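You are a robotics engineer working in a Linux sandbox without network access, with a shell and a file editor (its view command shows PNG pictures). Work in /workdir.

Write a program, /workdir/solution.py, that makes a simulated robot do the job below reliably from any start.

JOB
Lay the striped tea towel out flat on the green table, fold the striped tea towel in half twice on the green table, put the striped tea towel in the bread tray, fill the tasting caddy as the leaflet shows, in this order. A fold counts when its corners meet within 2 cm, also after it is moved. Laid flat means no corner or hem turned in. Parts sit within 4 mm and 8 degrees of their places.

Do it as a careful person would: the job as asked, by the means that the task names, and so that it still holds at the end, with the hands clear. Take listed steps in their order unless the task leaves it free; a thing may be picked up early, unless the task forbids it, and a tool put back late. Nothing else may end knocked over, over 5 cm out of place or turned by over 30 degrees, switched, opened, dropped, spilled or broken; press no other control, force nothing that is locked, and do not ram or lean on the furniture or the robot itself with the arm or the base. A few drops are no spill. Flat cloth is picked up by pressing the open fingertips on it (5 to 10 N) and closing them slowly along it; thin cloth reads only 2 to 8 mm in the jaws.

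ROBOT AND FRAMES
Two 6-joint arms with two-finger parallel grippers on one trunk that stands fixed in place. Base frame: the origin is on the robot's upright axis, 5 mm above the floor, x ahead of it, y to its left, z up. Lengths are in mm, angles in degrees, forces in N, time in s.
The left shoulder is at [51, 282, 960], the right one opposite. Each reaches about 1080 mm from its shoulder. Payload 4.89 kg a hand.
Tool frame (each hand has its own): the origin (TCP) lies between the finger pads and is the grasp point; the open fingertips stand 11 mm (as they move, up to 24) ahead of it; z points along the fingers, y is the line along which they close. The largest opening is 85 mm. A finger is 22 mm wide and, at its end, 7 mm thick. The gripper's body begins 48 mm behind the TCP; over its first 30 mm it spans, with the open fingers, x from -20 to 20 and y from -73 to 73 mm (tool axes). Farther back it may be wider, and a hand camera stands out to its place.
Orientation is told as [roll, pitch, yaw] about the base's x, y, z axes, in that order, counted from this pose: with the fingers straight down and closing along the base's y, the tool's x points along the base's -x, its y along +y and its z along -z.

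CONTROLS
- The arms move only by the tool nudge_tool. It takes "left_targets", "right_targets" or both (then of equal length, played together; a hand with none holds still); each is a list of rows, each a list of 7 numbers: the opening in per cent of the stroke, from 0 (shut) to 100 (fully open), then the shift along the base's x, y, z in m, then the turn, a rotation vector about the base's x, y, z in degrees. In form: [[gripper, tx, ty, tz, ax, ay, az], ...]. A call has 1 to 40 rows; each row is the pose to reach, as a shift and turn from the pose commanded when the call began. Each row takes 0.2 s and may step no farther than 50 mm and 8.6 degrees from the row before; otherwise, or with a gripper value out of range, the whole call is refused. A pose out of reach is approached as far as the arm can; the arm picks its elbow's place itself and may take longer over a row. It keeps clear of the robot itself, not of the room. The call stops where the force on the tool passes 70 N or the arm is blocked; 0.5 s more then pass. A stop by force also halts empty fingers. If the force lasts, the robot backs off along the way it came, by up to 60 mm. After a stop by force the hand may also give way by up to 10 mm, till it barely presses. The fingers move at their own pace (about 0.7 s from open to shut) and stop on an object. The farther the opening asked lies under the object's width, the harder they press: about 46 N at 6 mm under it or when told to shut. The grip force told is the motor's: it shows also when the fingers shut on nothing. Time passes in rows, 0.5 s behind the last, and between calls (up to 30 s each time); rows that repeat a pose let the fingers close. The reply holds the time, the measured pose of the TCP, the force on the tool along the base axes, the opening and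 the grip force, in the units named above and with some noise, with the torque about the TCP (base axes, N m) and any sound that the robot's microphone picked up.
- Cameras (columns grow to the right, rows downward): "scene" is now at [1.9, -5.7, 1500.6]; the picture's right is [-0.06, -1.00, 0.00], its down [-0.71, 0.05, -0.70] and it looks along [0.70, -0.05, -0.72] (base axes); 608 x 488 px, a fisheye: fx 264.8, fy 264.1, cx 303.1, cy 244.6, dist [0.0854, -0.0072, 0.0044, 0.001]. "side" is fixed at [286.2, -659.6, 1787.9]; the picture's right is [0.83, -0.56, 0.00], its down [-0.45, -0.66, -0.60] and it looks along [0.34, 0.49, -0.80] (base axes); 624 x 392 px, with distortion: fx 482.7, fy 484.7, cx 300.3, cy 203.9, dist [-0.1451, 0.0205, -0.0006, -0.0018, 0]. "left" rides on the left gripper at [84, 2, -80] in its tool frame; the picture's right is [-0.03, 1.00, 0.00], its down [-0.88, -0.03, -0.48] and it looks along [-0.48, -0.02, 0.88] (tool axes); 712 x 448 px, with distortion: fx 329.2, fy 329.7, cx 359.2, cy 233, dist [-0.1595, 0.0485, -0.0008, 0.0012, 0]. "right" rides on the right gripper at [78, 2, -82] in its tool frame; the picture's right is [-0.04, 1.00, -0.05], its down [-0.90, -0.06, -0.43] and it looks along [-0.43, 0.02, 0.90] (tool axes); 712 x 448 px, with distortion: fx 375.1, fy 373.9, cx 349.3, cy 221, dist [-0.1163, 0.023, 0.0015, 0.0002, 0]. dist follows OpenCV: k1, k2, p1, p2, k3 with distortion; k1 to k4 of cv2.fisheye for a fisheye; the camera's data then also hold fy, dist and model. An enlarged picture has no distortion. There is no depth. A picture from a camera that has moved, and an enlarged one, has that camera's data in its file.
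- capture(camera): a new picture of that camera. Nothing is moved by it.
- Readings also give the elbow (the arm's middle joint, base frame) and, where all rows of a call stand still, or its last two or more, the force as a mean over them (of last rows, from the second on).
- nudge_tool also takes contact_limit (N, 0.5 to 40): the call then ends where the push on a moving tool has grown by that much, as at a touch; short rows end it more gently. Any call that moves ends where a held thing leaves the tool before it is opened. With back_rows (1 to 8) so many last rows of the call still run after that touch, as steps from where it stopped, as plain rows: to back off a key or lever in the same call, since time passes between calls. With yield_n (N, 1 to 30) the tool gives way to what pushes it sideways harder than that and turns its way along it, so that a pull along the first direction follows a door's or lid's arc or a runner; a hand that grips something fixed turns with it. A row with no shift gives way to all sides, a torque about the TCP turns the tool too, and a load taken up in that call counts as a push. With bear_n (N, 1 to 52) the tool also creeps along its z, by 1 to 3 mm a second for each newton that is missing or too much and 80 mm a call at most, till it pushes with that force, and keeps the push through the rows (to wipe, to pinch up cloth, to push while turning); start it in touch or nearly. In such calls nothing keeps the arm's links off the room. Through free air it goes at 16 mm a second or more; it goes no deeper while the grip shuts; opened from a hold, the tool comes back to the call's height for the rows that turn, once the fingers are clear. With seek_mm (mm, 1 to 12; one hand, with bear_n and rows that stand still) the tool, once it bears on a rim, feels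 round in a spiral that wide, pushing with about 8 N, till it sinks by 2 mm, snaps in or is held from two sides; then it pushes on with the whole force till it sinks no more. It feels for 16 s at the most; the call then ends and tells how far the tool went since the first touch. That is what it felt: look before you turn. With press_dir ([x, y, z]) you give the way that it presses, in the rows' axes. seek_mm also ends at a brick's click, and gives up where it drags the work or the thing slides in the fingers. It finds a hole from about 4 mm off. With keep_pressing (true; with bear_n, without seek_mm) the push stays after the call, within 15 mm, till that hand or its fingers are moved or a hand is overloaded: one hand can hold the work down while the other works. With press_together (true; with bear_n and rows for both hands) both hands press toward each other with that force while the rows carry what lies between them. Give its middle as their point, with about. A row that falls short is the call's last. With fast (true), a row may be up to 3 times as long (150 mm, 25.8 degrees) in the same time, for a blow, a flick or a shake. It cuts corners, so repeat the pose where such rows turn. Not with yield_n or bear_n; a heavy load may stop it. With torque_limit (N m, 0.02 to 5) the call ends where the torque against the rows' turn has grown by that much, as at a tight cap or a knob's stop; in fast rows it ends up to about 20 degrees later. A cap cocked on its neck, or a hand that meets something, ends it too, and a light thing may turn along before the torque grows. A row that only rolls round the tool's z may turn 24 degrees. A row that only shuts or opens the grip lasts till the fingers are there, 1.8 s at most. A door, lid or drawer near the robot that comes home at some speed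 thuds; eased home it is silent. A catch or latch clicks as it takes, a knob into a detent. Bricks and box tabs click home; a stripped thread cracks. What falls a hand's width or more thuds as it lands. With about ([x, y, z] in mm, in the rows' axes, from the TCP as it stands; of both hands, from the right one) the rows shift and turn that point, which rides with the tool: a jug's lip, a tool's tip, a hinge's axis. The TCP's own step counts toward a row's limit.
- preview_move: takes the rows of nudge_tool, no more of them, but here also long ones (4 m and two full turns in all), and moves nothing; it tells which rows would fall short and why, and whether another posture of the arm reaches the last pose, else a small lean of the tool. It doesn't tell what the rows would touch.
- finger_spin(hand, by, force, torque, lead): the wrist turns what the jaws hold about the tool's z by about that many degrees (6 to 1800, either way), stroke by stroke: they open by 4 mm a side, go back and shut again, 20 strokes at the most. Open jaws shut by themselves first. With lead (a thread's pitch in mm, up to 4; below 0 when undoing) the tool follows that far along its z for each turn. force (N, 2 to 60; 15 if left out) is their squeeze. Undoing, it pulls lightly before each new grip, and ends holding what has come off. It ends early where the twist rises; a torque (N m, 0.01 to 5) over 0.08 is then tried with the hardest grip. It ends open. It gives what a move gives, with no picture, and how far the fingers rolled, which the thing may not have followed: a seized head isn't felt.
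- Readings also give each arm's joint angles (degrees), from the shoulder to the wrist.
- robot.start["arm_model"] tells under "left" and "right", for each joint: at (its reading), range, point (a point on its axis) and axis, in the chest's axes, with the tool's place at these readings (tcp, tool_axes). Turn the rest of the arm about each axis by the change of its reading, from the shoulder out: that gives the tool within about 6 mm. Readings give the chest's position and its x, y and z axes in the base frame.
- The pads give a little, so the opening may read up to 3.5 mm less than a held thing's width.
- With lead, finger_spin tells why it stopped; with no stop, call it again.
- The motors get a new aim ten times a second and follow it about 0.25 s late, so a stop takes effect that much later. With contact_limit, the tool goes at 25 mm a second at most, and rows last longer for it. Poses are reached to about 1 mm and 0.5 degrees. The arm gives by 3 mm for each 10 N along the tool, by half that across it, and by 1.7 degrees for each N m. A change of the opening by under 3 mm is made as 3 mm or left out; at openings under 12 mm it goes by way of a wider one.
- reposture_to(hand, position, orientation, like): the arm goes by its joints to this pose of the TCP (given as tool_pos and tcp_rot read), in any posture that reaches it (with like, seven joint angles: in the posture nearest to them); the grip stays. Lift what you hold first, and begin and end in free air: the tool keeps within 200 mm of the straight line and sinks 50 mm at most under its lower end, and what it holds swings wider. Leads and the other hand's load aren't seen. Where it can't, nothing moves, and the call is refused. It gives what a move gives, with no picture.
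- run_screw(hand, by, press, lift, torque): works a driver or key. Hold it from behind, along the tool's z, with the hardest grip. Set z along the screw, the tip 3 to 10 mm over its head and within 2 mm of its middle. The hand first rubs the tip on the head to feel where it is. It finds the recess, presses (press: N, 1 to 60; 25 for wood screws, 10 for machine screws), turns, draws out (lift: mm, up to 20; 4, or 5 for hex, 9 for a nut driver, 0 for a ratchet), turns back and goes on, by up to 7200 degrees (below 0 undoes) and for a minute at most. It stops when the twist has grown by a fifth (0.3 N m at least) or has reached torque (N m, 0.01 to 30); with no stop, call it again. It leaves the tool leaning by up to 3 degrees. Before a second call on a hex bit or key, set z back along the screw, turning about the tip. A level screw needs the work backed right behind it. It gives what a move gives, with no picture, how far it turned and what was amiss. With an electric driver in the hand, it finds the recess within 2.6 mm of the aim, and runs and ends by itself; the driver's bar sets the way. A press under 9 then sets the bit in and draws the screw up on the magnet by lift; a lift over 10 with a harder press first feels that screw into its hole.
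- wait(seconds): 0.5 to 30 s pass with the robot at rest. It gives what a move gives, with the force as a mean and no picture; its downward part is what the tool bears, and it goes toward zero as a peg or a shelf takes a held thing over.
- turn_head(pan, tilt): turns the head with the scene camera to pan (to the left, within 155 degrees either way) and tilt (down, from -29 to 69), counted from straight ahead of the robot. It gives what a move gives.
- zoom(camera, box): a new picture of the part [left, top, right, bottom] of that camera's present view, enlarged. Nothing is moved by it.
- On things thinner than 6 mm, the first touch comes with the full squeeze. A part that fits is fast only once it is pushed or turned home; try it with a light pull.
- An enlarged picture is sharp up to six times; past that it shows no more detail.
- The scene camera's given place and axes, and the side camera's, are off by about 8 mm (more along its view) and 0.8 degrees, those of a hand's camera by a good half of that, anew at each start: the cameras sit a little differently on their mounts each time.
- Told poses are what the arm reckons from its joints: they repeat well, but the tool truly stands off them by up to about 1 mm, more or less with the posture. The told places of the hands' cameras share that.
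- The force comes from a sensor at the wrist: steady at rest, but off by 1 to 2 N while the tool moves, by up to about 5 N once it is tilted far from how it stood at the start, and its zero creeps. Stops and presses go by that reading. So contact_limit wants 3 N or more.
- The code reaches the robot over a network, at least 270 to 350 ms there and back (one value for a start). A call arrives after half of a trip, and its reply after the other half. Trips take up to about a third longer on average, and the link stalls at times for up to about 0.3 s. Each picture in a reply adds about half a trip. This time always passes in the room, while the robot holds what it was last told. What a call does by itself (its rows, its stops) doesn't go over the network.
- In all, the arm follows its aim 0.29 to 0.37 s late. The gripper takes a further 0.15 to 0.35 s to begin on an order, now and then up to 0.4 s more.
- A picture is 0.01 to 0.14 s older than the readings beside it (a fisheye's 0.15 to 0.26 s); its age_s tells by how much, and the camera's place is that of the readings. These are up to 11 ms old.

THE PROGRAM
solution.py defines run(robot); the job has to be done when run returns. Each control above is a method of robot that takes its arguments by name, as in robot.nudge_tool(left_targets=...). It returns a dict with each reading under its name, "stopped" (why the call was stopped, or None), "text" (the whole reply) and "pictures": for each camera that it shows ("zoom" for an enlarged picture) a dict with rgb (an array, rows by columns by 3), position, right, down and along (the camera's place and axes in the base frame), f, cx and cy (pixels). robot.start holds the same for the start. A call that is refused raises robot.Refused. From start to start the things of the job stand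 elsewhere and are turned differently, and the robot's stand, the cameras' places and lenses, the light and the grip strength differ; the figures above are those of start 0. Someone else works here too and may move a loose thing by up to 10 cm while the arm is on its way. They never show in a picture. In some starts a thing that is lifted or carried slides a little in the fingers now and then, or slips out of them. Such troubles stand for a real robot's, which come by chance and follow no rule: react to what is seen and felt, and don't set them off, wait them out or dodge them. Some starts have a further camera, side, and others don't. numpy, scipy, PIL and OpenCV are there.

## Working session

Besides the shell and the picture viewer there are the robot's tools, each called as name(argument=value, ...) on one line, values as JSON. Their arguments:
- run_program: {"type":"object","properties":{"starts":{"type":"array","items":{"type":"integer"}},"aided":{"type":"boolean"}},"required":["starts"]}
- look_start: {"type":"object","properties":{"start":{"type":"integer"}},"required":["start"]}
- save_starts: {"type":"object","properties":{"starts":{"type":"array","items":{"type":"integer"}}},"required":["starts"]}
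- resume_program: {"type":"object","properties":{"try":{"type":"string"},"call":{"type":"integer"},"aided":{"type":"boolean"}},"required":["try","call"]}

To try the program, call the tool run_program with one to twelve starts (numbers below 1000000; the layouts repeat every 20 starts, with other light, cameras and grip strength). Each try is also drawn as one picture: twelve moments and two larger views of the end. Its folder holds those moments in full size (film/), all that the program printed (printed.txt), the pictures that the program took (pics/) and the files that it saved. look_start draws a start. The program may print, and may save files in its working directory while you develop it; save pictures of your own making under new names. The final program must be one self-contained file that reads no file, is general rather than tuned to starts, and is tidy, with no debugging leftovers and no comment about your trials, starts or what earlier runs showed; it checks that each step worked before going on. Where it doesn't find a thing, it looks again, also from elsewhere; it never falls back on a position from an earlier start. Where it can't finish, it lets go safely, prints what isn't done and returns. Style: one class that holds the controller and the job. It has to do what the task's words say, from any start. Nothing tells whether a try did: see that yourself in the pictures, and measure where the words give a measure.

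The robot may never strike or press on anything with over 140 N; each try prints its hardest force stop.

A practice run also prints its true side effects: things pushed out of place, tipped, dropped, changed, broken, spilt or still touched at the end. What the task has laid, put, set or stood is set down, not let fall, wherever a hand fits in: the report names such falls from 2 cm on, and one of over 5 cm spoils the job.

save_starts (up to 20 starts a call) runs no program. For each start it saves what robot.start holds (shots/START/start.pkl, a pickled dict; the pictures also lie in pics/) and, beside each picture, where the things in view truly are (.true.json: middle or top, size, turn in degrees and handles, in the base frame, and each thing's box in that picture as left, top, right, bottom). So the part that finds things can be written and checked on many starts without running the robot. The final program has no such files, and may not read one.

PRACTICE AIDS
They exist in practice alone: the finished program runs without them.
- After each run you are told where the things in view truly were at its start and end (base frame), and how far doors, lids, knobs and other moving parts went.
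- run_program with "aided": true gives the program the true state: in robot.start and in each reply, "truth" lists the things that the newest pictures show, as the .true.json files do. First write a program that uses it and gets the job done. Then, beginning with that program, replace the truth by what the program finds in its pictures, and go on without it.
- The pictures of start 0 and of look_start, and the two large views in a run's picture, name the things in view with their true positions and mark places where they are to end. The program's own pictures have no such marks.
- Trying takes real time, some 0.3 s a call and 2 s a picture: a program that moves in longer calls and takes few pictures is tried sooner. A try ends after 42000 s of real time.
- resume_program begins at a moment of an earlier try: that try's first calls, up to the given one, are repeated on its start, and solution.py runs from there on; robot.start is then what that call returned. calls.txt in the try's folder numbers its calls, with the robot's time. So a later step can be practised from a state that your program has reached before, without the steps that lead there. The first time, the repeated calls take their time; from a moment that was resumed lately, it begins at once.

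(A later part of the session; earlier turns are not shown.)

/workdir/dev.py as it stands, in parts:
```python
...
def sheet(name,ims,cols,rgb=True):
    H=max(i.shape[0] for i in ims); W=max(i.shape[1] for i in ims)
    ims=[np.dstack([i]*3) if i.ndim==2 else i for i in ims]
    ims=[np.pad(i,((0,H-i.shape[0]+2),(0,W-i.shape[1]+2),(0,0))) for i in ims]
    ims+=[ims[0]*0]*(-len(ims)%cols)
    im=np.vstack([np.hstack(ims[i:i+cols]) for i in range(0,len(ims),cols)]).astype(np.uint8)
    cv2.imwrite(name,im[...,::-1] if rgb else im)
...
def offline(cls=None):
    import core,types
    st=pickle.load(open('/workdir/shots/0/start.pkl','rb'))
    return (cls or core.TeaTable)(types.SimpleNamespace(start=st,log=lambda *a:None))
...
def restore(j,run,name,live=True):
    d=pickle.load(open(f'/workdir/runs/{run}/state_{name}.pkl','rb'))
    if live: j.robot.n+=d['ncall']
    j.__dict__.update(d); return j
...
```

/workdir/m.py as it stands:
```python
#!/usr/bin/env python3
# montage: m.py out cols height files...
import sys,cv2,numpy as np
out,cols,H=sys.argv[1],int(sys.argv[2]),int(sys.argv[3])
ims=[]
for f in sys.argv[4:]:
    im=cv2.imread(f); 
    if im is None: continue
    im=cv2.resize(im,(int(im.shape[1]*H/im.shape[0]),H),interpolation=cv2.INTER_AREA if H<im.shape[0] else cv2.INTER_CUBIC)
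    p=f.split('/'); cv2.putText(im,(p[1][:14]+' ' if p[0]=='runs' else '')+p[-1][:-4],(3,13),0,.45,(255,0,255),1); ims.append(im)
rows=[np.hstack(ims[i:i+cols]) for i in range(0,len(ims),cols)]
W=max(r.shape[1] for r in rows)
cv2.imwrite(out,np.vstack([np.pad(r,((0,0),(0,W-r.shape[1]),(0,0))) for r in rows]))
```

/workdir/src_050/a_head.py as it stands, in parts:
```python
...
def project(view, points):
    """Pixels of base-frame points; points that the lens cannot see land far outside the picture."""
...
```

View /workdir/v/a.png

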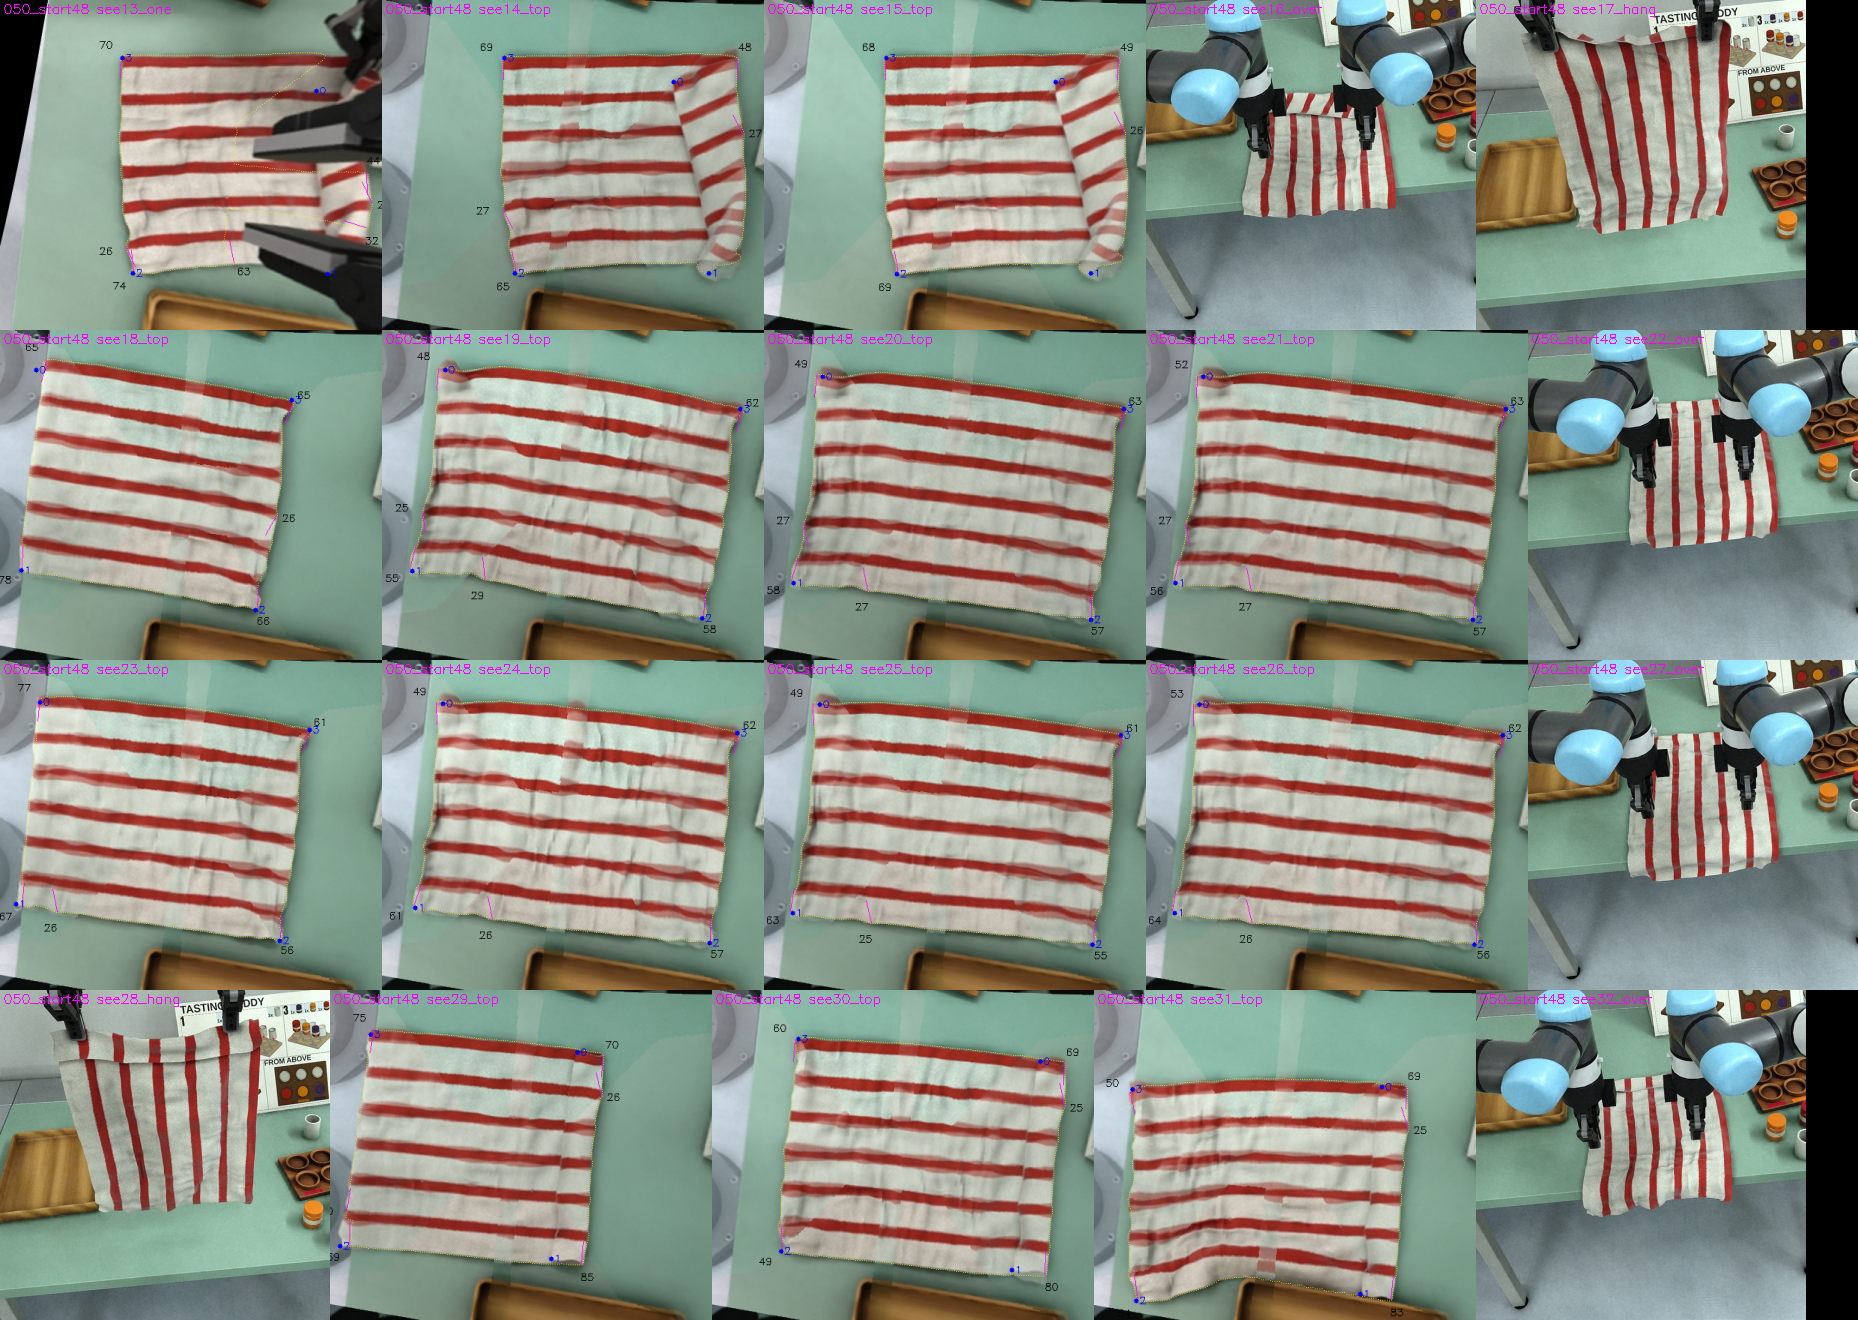

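```bash
cd /workdir; d=runs/050_start48; n=$(grep -n "STATE see21" $d/log.txt | cut -d: -f1); sed -n "$n,+26p" $d/log.txt | cut -c1-290; d=runs/050_start46; python3 m.py v/a.png 6 290 $(ls $d/see0[3-9]*.png $d/see1[0-9]*.png $d/see2[0-6]*.png); grep "^TC" $d/log.txt | sed -n 3,26p
```

```text
STATE see21 call 224
TC top [[20, -134, 1], [14, 143, 2], [414, 147, 7], [427, -137, 10]] [0.94, 750.0]
DBG corner [0.6, 7.0]
DBG corner [14.2, 43.0]
DBG corner [6.3, 8.0]
DBG corner [3.8, 9.0]
DBG spread? [[400.0, 402.7], [291.5, 291.5], 0.78, 0.32, 1.0]
>> is_spread [{'low': [474.2, -187.5], 'mask': 'arr', 'red': 'arr', 'parallax': 'arr', 'views': ['view', 'view'], 'tips': [{'point': [592.4, -16.1], 'inward': 43.73, 'angle': 93.0, 'likeness': 0.52, 'short': 90.18}, {'point': [576.6, 180.5], 'inward': 10.89, 'angle': 165.76, 'likeness': 0.
DBG hem? [277.68, 1.0, 0.0, 1.0, 6]
#225 nudge_tool t=625.0 real=2334 L[1] [761.8, 244.9, 1040.4] [0, 0, -84] F[-0.4, -0.1, 0.0] g0.0 R[1] [780.4, 33.8, 1039.6] [0, 0, 96] F[0.4, -0.1, 0.1] g0.0 
#226 nudge_tool t=628.1 real=2337 L[10] [664.3, 219.3, 771.4] [0, 0, -84] F[0.0, -0.1, 0.7] g0.0 R[10] [684.3, 42.3, 771.6] [0, 0, 96] F[0.3, 0.5, 0.5] g0.0 
#227 nudge_tool t=635.4 real=2367 L[32] [622.7, 210.8, 759.6] [0, 0, -84] F[-2.3, -0.9, 9.3] g0.0 R[32] [642.0, 35.5, 759.4] [0, 0, 96] F[-2.1, -0.2, 11.6] g0.0 {'bear_n': 10, 'press_dir': [0, 0, -1]}
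#228 nudge_tool t=637.6 real=2375 L[3] [622.1, 211.9, 815.2] [0, 0, -84] F[0.0, -0.3, 0.2] g13.9 R[3] [641.8, 34.8, 814.7] [0, 0, 96] F[0.4, -0.2, 0.0] g13.9 
>> rub [{'left': [[664.5, 219.1], [575.6, 206.3], [622.4, 211.5]], 'right': [[684.5, 42.5], [595.5, 29.7], [642.2, 34.9]]}] = None cpu 0.2
DBG over []
#229 zoom t=None real=2376 scene pic55 TRUE [[572, -23, 697], [546, 248, 685], [898, 297, 741], [938, 17, 744]] open 0.86 top 750.0
TC over [[-9, -139, -37], [-5, 133, -49], [350, 143, 7], [359, -140, 10]]
#230 nudge_tool t=641.4 real=2380 L[12] [524.6, 210.2, 812.0] [48, 0, -84] F[1.2, -0.6, 1.9] g76.3 R[12] [546.6, 14.2, 812.1] [-48, 0, 96] F[0.1, -3.3, 1.5] g76.3 
#231 nudge_tool t=643.5 real=2382 L[6] [553.7, 213.5, 736.4] [48, 0, -84] F[0.5, -0.8, 1.8] g76.3 R[6] [575.6, 17.7, 735.7] [-48, 0, 96] F[-0.5, -3.8, 0.3] g76.3 
#232 nudge_tool t=645.0 real=2385 L[3] [565.3, 215.3, 735.9] [48, 0, -84] F[0.1, -0.7, 1.3] g76.3 R[3] [587.9, 18.7, 736.5] [-48, 0, 96] F[-0.5, -3.5, 0.6] g76.3 {'contact_limit': 4}
#233 nudge_tool t=646.8 real=2391 L[4] [565.0, 215.2, 776.1] [48, 0, -84] F[0.6, -1.0, 1.3] g76.3 R[4] [588.0, 18.8, 776.5] [-48, 0, 96] F[-0.1, -3.5, 0.3] g76.3 
#234 nudge_tool t=649.5 real=2400 L[9] [533.8, 211.3, 759.3] [48, 0, -83] F[0.6, -1.4, 2.2] g0.0 R[9] [555.8, 14.9, 759.3] [-48, 0, 96] F[0.4, -3.3, 1.0] g1.6 
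>> take_overhang [{'left': 98.42, 'right': -99.27}] = False cpu 0.0
#235 nudge_tool t=651.0 real=2406 L[3] [534.7, 211.4, 773.4] [48, 0, -83] F[0.2, -1.1, 0.7] g40.0 R[3] [556.9, 15.0, 773.4] [-48, 0, 96] F[0.3, -3.3, 0.5] g39.7 
#236 nudge_tool t=653.7 real=2410 L[8] [486.9, 206.5, 863.4] [48, 0, -83] F[0.3, -1.5, 0.9] g40.0 R[8] [509.4, 9.3, 863.2] [-48, 0, 96] F[0.4, -3.6, 0.4] g39.7 
>> lay_out [[569.4, 258.6], [600.6, -17.3]] = None cpu 0.4
#237 nudge_tool t=657.1 real=2413 L[12] [762.5, 244.5, 1040.2] [0, 0, -84] F[0.2, 0.0, 0.6] g13.9 R[12] [780.1, 33.9, 1039.6] [0, 0, 96] F[0.7, -0.3, -0.2] g13.6 
TC top [[290, 62, 2], [160, 170, 2], [112, 126, 2], [213, -85, 33]] [0.25, 816.0]
TC hang [[9, -7, 194], [4, -46, 345], [1, -49, 394], [25, 98, 332]]
TC one [[193, -88, 2], [338, -176, 2], [354, -186, 36], [233, -31, 36]] [0.15, 940.0]
TC taut [[63, 161, 472], [60, -72, 306], [-14, -148, 332], [91, -58, 182]]
TC one [[294, 150, 83], [182, -61, 3], [198, -123, 3], [76, -71, 2]] [0.42, 819.0]
TC taut [[64, 170, 472], [76, 119, 277], [103, -173, 196], [69, -192, 476]]
TC one [[306, 102, 6], [220, 175, 2], [76, -195, 2], [301, -174, 87]] [0.6, 823.0]
TC taut [[67, -44, 213], [66, -10, 102], [68, 134, 460], [69, -153, 479]]
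TC one [[143, -4, 2], [51, 18, 4], [399, 131, 27], [409, -144, 2]] [0.56, 772.0]
TC taut [[88, -208, 212], [53, -200, 473], [81, 174, 466], [120, 156, 212]]
TC one [[94, -219, 2], [286, -173, 85], [355, 70, 30], [132, 180, 3]] [0.66, 821.0]
TC taut [[77, 121, 453], [68, -148, 468], [146, -35, 154], [44, 42, 84]]
TC one [[410, 123, 11], [430, -125, 2], [93, -77, 2], [35, 42, 4]] [0.57, 770.0]
TC taut [[90, 183, 452], [106, 192, 193], [80, -200, 203], [53, -198, 466]]
TC top [[14, -71, 12], [72, -38, 2], [265, 9, 2], [289, 13, 3]] [0.28, 776.0]
TC hang [[21, 33, 518], [3, 79, 273], [-27, 34, 62], [-29, 16, 163]]
TC one [[340, -123, 174], [311, -15, 2], [64, 1, 2], [110, -74, 26]] [0.26, 931.0]
TC taut [[76, -211, 451], [102, -69, 248], [64, 193, 456], [28, 85, 253]]
TC one [[306, -160, 60], [104, -84, 2], [331, 96, 4], [99, 99, 3]] [0.4, 815.0]
TC taut [[72, -127, 459], [69, 124, 477], [64, -15, 105], [94, -83, 182]]
TC one [[381, -116, 2], [400, 118, 42], [53, 17, 18], [149, -141, 5]] [0.59, 778.0]
TC taut [[84, 186, 265], [68, 187, 472], [56, -210, 475], [111, -176, 209]]
TC one [[157, 181, 23], [349, 70, 11], [287, -174, 87], [81, -184, 2]] [0.63, 823.0]
TC taut [[53, 108, 83], [69, -5, 97], [68, -139, 470], [70, 88, 483]]
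```

View /workdir/v/a.png

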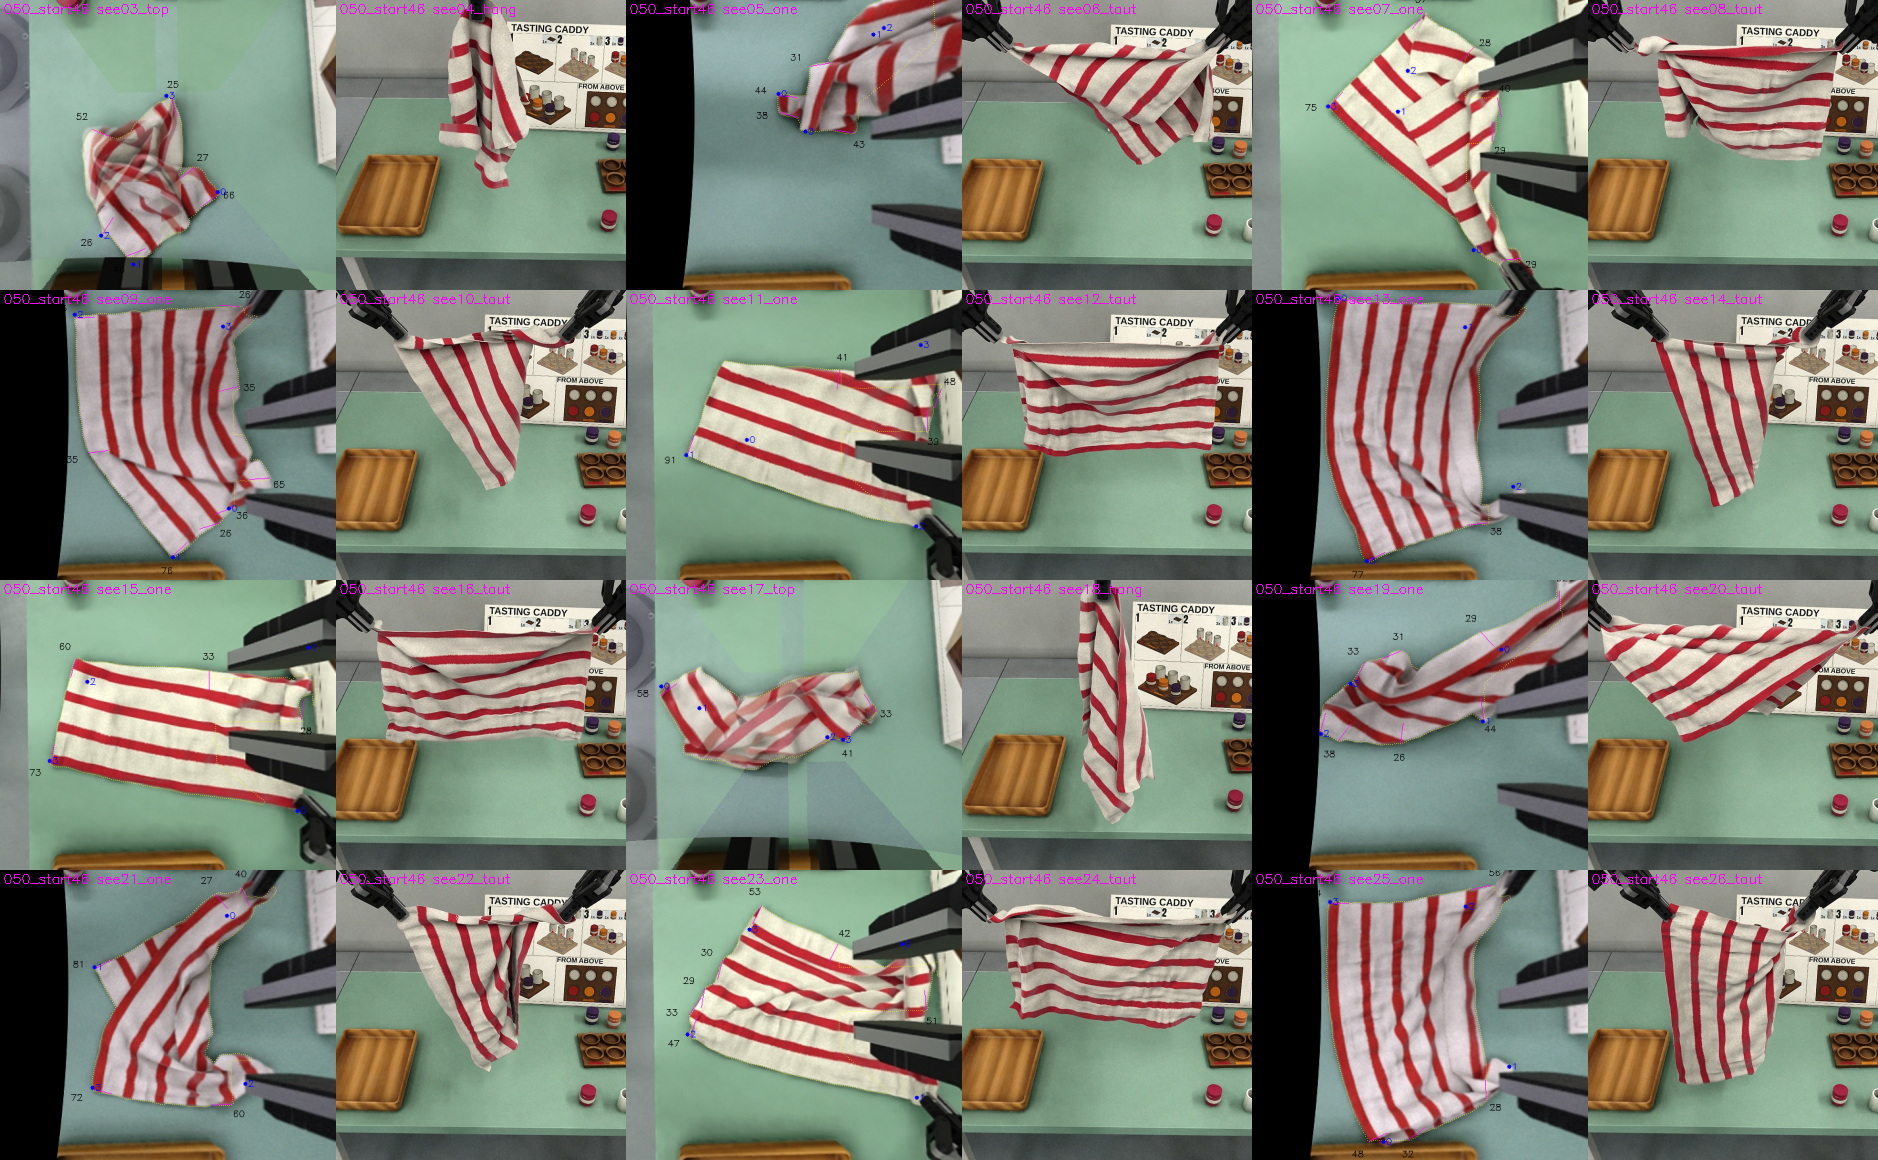

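```bash
cd /workdir; cat > t23.py <<'E'
import glob,re
for d in sorted(glob.glob('runs/0[345]*')):
    try: L=[l for l in open(d+'/log.txt') if l.startswith(('DBG taut','TC ','DBG hem','>> take_tip'))]
    except: continue
    for i,l in enumerate(L):
        if l.startswith('DBG taut') and 'left' in l:
            a=eval(l[9:]); 
            if a[0]<290 and i+2<len(L) and L[i+1].startswith('TC taut'):
                C=eval(L[i+1][8:]); top=sorted(range(4),key=lambda k:-C[k][2]); lo=[C[k] for k in top[2:]]
                f=[x for x in L[:i] if x.startswith('>> take_tip')][-1]; h='left' if "'left'" in f[:30] else 'right'; o='left' if h=='right' else 'right'
                print(d[5:],round(a[0]),'fetch',h,a[2][h],'keeper',a[2][o],'top',sorted(top[:2]),'z',C[top[1]][2],'lower width',abs(lo[0][1]-lo[1][1]),'open',L[i+2].split()[-2][1:-1])
E
python3 t23.py | sort -k7,7 -s
```

```text
Traceback (most recent call last):
  File "/workdir/t23.py", line 11, in <module>
    print(d[5:],round(a[0]),'fetch',h,a[2][h],'keeper',a[2][o],'top',sorted(top[:2]),'z',C[top[1]][2],'lower width',abs(lo[0][1]-lo[1][1]),'open',L[i+2].split()[-2][1:-1])
                                      ~^^^
IndexError: list index out of range
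```

```bash
cd /workdir; sed -i "s/if a\[0\]<290/if len(a)>2 and isinstance(a[2],dict) and a[0]<290/" t23.py; python3 t23.py | sort -k7,7 -s; python3 -c "
import pickle; s=pickle.load(open('shots/0/start.pkl','rb'))['arm_model']
for h in s: print(h,s[h]['range'],s[h]['at'])"
```

```text
042_start40 235 fetch left 180.0 keeper -180.0 top [0, 1] z 460 lower width 235 open 0.94
050_start45 288 fetch left 0.0 keeper -180.0 top [0, 3] z 458 lower width 115 open 0.3
050_start49 256 fetch left 180.0 keeper -180.0 top [0, 1] z 478 lower width 81 open 0.68
050_start50 223 fetch left 180.0 keeper -180.0 top [2, 3] z 455 lower width 253 open 0.93
050_start51 230 fetch left 180.0 keeper -180.0 top [2, 3] z 454 lower width 250 open 0.95
042_start40 232 fetch left 180.0 keeper 0.0 top [0, 1] z 374 lower width 216 open 0.55
042_start40 211 fetch left 180.0 keeper 0.0 top [2, 3] z 466 lower width 200 open 0.77
042_start41 193 fetch left 180.0 keeper 0.0 top [0, 1] z 478 lower width 239 open 0.78
042_start42 170 fetch right -180.0 keeper 0.0 top [0, 1] z 474 lower width 159 open 0.61
042_start43 207 fetch left 180.0 keeper 0.0 top [0, 1] z 450 lower width 232 open 0.76
042_start44 249 fetch left 180.0 keeper 0.0 top [2, 3] z 469 lower width 198 open 0.78
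042_start47 202 fetch right -180.0 keeper 0.0 top [0, 1] z 473 lower width 276 open 0.8
050_start45 210 fetch left 180.0 keeper 0.0 top [0, 1] z 465 lower width 113 open 0.67
050_start45 250 fetch right -180.0 keeper 0.0 top [0, 1] z 438 lower width 242 open 0.7
050_start46 245 fetch left 180.0 keeper 0.0 top [2, 3] z 460 lower width 34 open 0.56
050_start46 217 fetch left 180.0 keeper 0.0 top [0, 1] z 453 lower width 77 open 0.57
050_start46 239 fetch left 180.0 keeper 0.0 top [0, 1] z 459 lower width 68 open 0.59
050_start46 194 fetch left 180.0 keeper 0.0 top [2, 3] z 470 lower width 113 open 0.53
050_start46 250 fetch left 180.0 keeper 0.0 top [0, 1] z 468 lower width 102 open 0.6
050_start46 177 fetch left 180.0 keeper 0.0 top [0, 1] z 473 lower width 34 open 0.51
050_start46 243 fetch left 180.0 keeper 0.0 top [2, 3] z 469 lower width 83 open 0.61
050_start48 220 fetch left 180.0 keeper 0.0 top [0, 1] z 455 lower width 28 open 0.33
050_start48 240 fetch right -180.0 keeper 0.0 top [2, 3] z 471 lower width 257 open 0.82
050_start49 179 fetch right -180.0 keeper 0.0 top [0, 1] z 470 lower width 195 open 0.74
050_start49 253 fetch right -180.0 keeper 0.0 top [0, 1] z 477 lower width 66 open 0.65
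050_start49 244 fetch right -180.0 keeper 0.0 top [2, 3] z 457 lower width 197 open 0.74
050_start49 199 fetch right -180.0 keeper 0.0 top [0, 1] z 472 lower width 234 open 0.63
050_start49 253 fetch right -180.0 keeper 0.0 top [2, 3] z 451 lower width 50 open 0.52
050_start50 215 fetch right -180.0 keeper 0.0 top [0, 1] z 475 lower width 240 open 0.82
050_start50 165 fetch left 180.0 keeper 0.0 top [0, 1] z 456 lower width 94 open 0.57
050_start50 187 fetch right -180.0 keeper 0.0 top [0, 1] z 476 lower width 266 open 0.78
050_start51 175 fetch right -180.0 keeper 0.0 top [0, 1] z 474 lower width 245 open 0.71
042_start40 175 fetch right 0.0 keeper 180.0 top [1, 2] z 393 lower width 218 open 0.43
050_start45 251 fetch right -180.0 keeper 180.0 top [2, 3] z 444 lower width 235 open 0.85
050_start48 256 fetch right -180.0 keeper 180.0 top [0, 1] z 477 lower width 227 open 0.71
050_start49 260 fetch right -180.0 keeper 180.0 top [0, 1] z 475 lower width 77 open 0.55
left [[-170.0, 170.0], [-95.0, 112.0], [0.0, 0.0], [2.0, 164.0], [-66.0, 273.0], [-170.0, 170.0], [-175.0, 175.0]] [3.91, 12.05, 0.0, 97.5, 109.53, 90.06, 3.95]
right [[-170.0, 170.0], [-95.0, 112.0], [0.0, 0.0], [2.0, 164.0], [-66.0, 273.0], [-170.0, 170.0], [-175.0, 175.0]] [-55.02, -17.12, 0.0, 121.63, 104.47, 90.0, -55.07]
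```

```bash
cd /workdir; d=runs/050_start45; grep -n "^#29[3-9] " $d/log.txt | cut -c1-260; grep "^>> slide.*False" $d/log.txt; python3 m.py v/a.png 6 290 $(ls $d/see1[4-6]*.png $d/see2[1-7]*.png $d/see39*.png $d/see40*.png; d=runs/050_start50; ls $d/see0[89]*.png $d/see1[0-5]*.png $d/see3[0-3]*.png); grep "^TC" $d/log.txt | sed -n '14,16p;21,27p'; grep "^TC" runs/050_start50/log.txt | sed -n '8,15p;30,33p'
```

```text
425:#293 nudge_tool t=838.6 real=3216 L[8] [492.6, 39.6, 904.5] [48, -2, -94] F[5.9, -25.8, -1.9] g40.7 R[8] [480.3, -143.2, 901.9] [-48, 0, 88] F[0.1, 23.4, -3.6] g40.0 
427:#294 nudge_tool t=841.9 real=3232 L[12] [785.9, 27.9, 1051.0] [0, -2, -95] F[-0.2, -50.0, -1.1] g14.0 R[12] [772.6, -163.1, 1051.9] [0, -2, 87] F[1.6, 49.2, 0.8] g14.0 
428:#295 capture t=None real=3234 left pic63 TRUE [[762, -170, 933], [742, 59, 935], [768, 88, 745], [800, -164, 746]] open 0.13 top 1029.0
429:#296 capture t=None real=3237 right pic64 TRUE [[763, -170, 933], [743, 60, 935], [768, 87, 744], [802, -164, 746]] open 0.12 top 1029.0
436:#297 nudge_tool t=845.0 real=3247 R[17] [754.4, -169.7, 1050.8] [1, -4, 84] F[0.2, 21.7, -2.8] g85.3  STOP stopped in row 4 (left hand): the force on the tool passed its limit at 99 N (the readings
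437:#298 nudge_tool t=848.0 real=3260 L[10] [795.0, -28.8, 783.2] [0, -1, -107] F[0.0, -0.5, 0.3] g23.9  TXT stops so far: 1, the hardest at 99 N
441:#299 nudge_tool t=851.4 real=3267 L[12] [789.2, 40.0, 1051.8] [0, 0, -94] F[0.1, -0.5, -0.2] g14.0 R[12] [773.8, -182.5, 1053.2] [-1, 1, 84] F[0.0, -0.4, 0.0] g14.4  TXT stops so far: 1, the hardest at 99 N
>> slide ['left', [798.6, -19.0], -107.0, [593.6, -6.3], 13.46, 24.0] = False cpu 0.0
TC taut [[72, -186, 475], [67, 52, 465], [56, 44, 87], [76, -69, 135]]
TC one [[396, -176, 40], [411, 33, 19], [45, 44, 10], [91, -122, 2]] [0.67, 782.0]
TC top [[434, -179, 18], [414, 38, 16], [45, 44, 10], [91, -122, 2]] [0.69, 779.0]
TC taut [[54, -254, 133], [65, -19, 100], [56, 88, 463], [47, -179, 444]]
TC one [[79, -261, 2], [52, -10, 12], [384, 77, 17], [374, -179, 8]] [0.85, 780.0]
TC top [[79, -261, 2], [52, -10, 12], [384, 77, 17], [365, -178, 3]] [0.85, 767.0]
TC top [[79, -262, 2], [52, -10, 12], [384, 77, 17], [365, -178, 3]] [0.85, 767.0]
TC over [[-1, -184, 2], [-19, 59, -24], [287, 103, 10], [212, -139, 3]]
TC top [[198, -170, 191], [164, 58, 193], [187, 86, 2], [237, -162, 4]] [0.12, 1029.0]
TC top [[183, -176, 2], [191, -1, 9], [191, 10, 2], [268, -227, 8]] [0.22, 783.0]
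TC taut [[70, 106, 480], [68, -146, 475], [91, -127, 65], [128, 113, 105]]
TC one [[454, 71, 5], [400, -138, 43], [16, -127, 9], [73, 156, 4]] [0.82, 781.0]
TC top [[454, 71, 5], [422, -144, 11], [16, -126, 10], [73, 156, 4]] [0.84, 761.0]
TC top [[454, 71, 5], [422, -144, 11], [16, -126, 10], [73, 156, 4]] [0.84, 761.0]
TC over [[333, 121, 4], [342, -111, 11], [-6, -162, -55], [-3, 120, -50]]
TC top [[333, 121, 4], [342, -111, 11], [-11, -162, -55], [-10, 119, -51]] [0.74, 759.0]
TC top [[359, 139, 4], [394, -93, 10], [24, -161, 9], [28, 120, 2]] [0.77, 770.0]
TC top [[359, 139, 4], [394, -93, 10], [24, -161, 9], [28, 121, 2]] [0.77, 770.0]
TC taut [[68, -132, 481], [69, 89, 476], [105, 136, 107], [48, -130, 75]]
TC one [[400, -125, 48], [441, 56, 9], [75, 157, 7], [26, -129, 1]] [0.78, 786.0]
TC top [[436, -129, 5], [441, 56, 9], [75, 157, 7], [26, -129, 1]] [0.79, 771.0]
TC top [[436, -129, 5], [441, 56, 9], [75, 158, 7], [26, -129, 1]] [0.79, 771.0]
```

View /workdir/v/a.png

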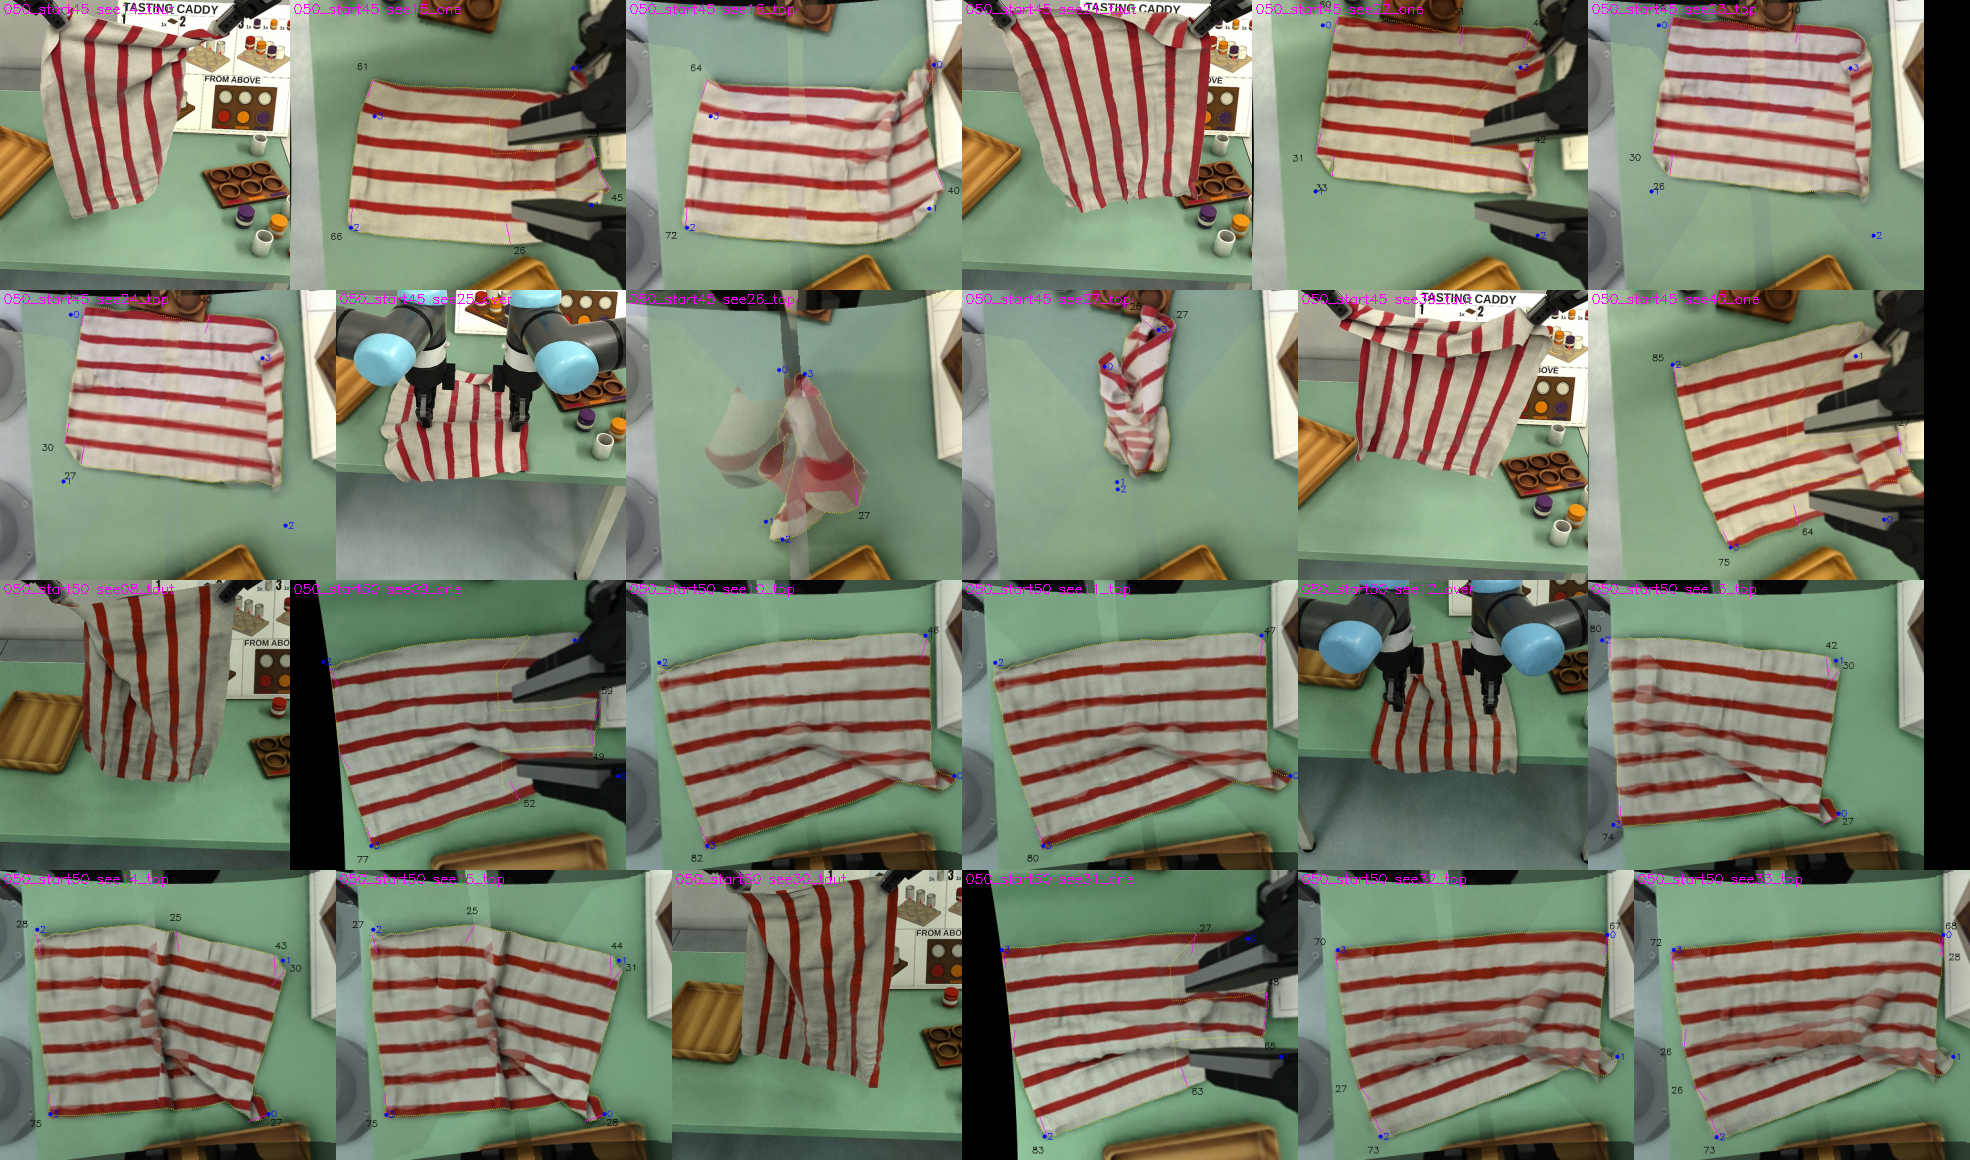

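```bash
cd /workdir; d=runs/050_start45; grep  "^#28[3-9] \|^#29[0-2] " $d/log.txt | cut -c1-220; ls $d/film $d/pics | tr '\n' ' ' | cut -c1-600; grep -n "pic63" $d/log.txt | cut -c1-50; ls $d/pics/*.png | sed -n 66,72p; for d in runs/050*; do echo $d; grep "^TC\|^>> rub\|^>> take_overhang.*left.*right" $d/log.txt | grep -A1 "TC over" | grep -v "^--" | cut -c1-100; done
```

```text
#283 nudge_tool t=813.6 real=3107 L[11] [789.4, 40.2, 1052.0] [0, 0, -94] F[0.4, -0.5, -0.4] g14.0 R[11] [773.7, -174.8, 1050.1] [0, 0, 87] F[0.3, -0.8, 0.1] g14.0 
#284 capture t=None real=3108 left pic60 TRUE [[638, -254, 744], [627, -1, 754], [964, 66, 759], [929, -188, 745]] open 0.85 top 767.0
#285 capture t=None real=3109 right pic61 TRUE [[638, -254, 744], [627, -1, 754], [964, 66, 759], [929, -188, 745]] open 0.85 top 767.0
#286 nudge_tool t=816.6 real=3111 L[1] [789.4, 40.1, 1052.0] [0, 0, -94] F[0.1, -0.7, -0.5] g0.0 R[1] [773.7, -174.8, 1050.1] [0, 0, 87] F[0.2, -0.9, 0.3] g0.0 
#287 nudge_tool t=819.7 real=3115 L[10] [719.9, -67.1, 779.3] [0, 0, -94] F[-0.2, -0.9, 0.1] g0.0 R[10] [740.5, -205.8, 780.3] [0, 0, 87] F[1.1, -0.4, 1.1] g0.0 
#288 nudge_tool t=828.3 real=3165 L[38] [643.7, 24.0, 767.7] [0, -1, -94] F[-2.4, -8.0, 8.4] g0.0 R[38] [632.8, -145.2, 768.5] [0, -1, 87] F[-0.5, 6.0, 8.5] g0.0 {'bear_n': 10, 'press_dir': [0, 0, -1]}
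#289 nudge_tool t=830.5 real=3177 L[3] [643.7, 26.0, 822.3] [0, 0, -94] F[0.3, -3.5, -0.3] g14.0 R[3] [633.0, -147.4, 824.3] [0, 0, 86] F[0.9, 2.4, -0.2] g14.0 
#290 zoom t=None real=3179 scene pic62 TRUE [[563, -171, 744], [560, 72, 718], [869, 97, 752], [779, -139, 745]] open 0.68 top 803.0
#291 nudge_tool t=834.4 real=3195 L[12] [547.2, 34.6, 823.0] [48, -1, -94] F[6.4, -27.2, 0.6] g76.4 R[12] [534.1, -146.0, 819.8] [-48, 1, 88] F[-0.9, 24.2, -4.9] g76.9 
#292 nudge_tool t=835.9 real=3202 L[3] [540.3, 36.1, 813.9] [48, -1, -94] F[5.9, -24.1, -0.9] g40.7 R[3] [528.0, -146.0, 811.9] [-48, 0, 88] F[0.2, 22.1, -2.0] g40.0 
runs/050_start45/film: 00_0s.png 01_33s.png 02_90s.png 03_139s.png 04_199s.png 05_278s.png 06_392s.png 07_552s.png 08_762s.png 09_898s.png 10_1053s.png 11_1189s.png  runs/050_start45/pics: 000_left.json 000_left.png 000_right.json 000_right.png 000_scene.json 000_scene.png 000_side.json 000_side.png 003_scene.json 003_scene.png 004_zoom.json 004_zoom.png 006_left.json 006_left.png 008_right.json 008_right.png 011_left.json 011_left.png 012_right.json 012_right.png 014_left.json 014_left.png 016_right.json 016_right.png 019_left.json 019_left.png 020_right.json 020_right.png 023_left.json 023_l
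428:#295 capture t=None real=3234 left pic63 TRUE 
runs/050_start45/pics/332_right.png
runs/050_start45/pics/337_zoom.png
runs/050_start45/pics/342_left.png
runs/050_start45/pics/343_right.png
runs/050_start45/pics/348_left.png
runs/050_start45/pics/349_right.png
runs/050_start45/pics/364_zoom.png
runs/050_start45
TC over [[-1, -184, 2], [-19, 59, -24], [287, 103, 10], [212, -139, 3]]
>> take_overhang [{'left': 28.13, 'right': -166.87}] = False cpu 0.0
runs/050_start46
runs/050_start48
TC over [[187, -109, 4], [223, 148, 1], [-10, 143, -25], [-22, -143, -27]]
>> take_overhang [{'left': 104.02, 'right': -104.87}] = True cpu 0.0
TC over [[-9, -139, -37], [-5, 133, -49], [350, 143, 7], [359, -140, 10]]
>> take_overhang [{'left': 98.42, 'right': -99.27}] = False cpu 0.0
TC over [[1, -140, -49], [-5, 135, -57], [343, 139, 7], [345, -144, 10]]
>> take_overhang [{'left': 102.12, 'right': -102.96}] = True cpu 0.0
TC over [[280, -154, 3], [250, 126, 12], [-11, 124, -54], [-19, -149, -49]]
>> take_overhang [{'left': 104.51, 'right': -105.36}] = True cpu 0.0
TC over [[-9, -134, -55], [-3, 148, -53], [315, 168, 3], [342, -73, 1]]
>> take_overhang [{'left': 107.61, 'right': -108.45}] = True cpu 0.0
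TC over [[283, -162, 3], [249, 71, 4], [-11, 139, -34], [-12, -137, -41]]
>> take_overhang [{'left': 104.47, 'right': -105.32}] = True cpu 0.0
runs/050_start49
TC over [[-13, -143, -27], [-8, 146, 3], [329, 119, 1], [339, -99, 2]]
>> take_overhang [{'left': 69.29, 'right': -125.71}] = True cpu 0.0
TC over [[349, -177, 1], [341, 112, 1], [-11, 105, -58], [-6, -173, -46]]
>> take_overhang [{'left': 74.9, 'right': -131.33}] = False cpu 0.0
runs/050_start50
TC over [[333, 121, 4], [342, -111, 11], [-6, -162, -55], [-3, 120, -50]]
>> take_overhang [{'left': 79.62, 'right': -117.22}] = False cpu 0.0
TC over [[327, 134, 2], [347, -108, 11], [-4, -162, -54], [-5, 121, -55]]
>> take_overhang [{'left': 78.7, 'right': -116.3}] = False cpu 0.0
TC over [[361, -112, 4], [331, 104, 6], [-16, 119, -38], [-16, -168, -38]]
>> take_overhang [{'left': 87.56, 'right': -125.15}] = False cpu 0.0
TC over [[348, -144, 4], [332, 124, 16], [-10, 120, -53], [-15, -164, -55]]
>> take_overhang [{'left': 91.6, 'right': -129.19}] = False cpu 0.0
runs/050_start51
TC over [[3, -144, -54], [-22, 135, -56], [344, 141, 13], [344, -138, 1]]
>> take_overhang [{'left': 101.8, 'right': -112.94}] = False cpu 0.0
TC over [[4, -146, -54], [-22, 132, -56], [345, 138, 13], [343, -141, 1]]
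>> take_overhang [{'left': 98.39, 'right': -109.53}] = False cpu 0.0
```

```bash
cd /workdir; cat > t24.py <<'E'
from dj import *
ims=[]
for run,n in (('050_start48',15),('050_start48',21),('050_start51',29),('050_start50',11)):
    j=restore(offline(),run,f'see{n:02d}',False); d,C=pickle.load(open(f'runs/{run}/see{n:02d}.pkl','rb'))
    for v in d['views']:
        im=v['rgb'].copy(); im[v['hidden']>0]//=2
        for p in project(v,C): cv2.circle(im,tuple(p.astype(int)),3,(0,0,255),-1)
        ims.append(im)
sheet('v/a.png',ims,2)
E
python3 t24.py
```

```text
(no output)
```

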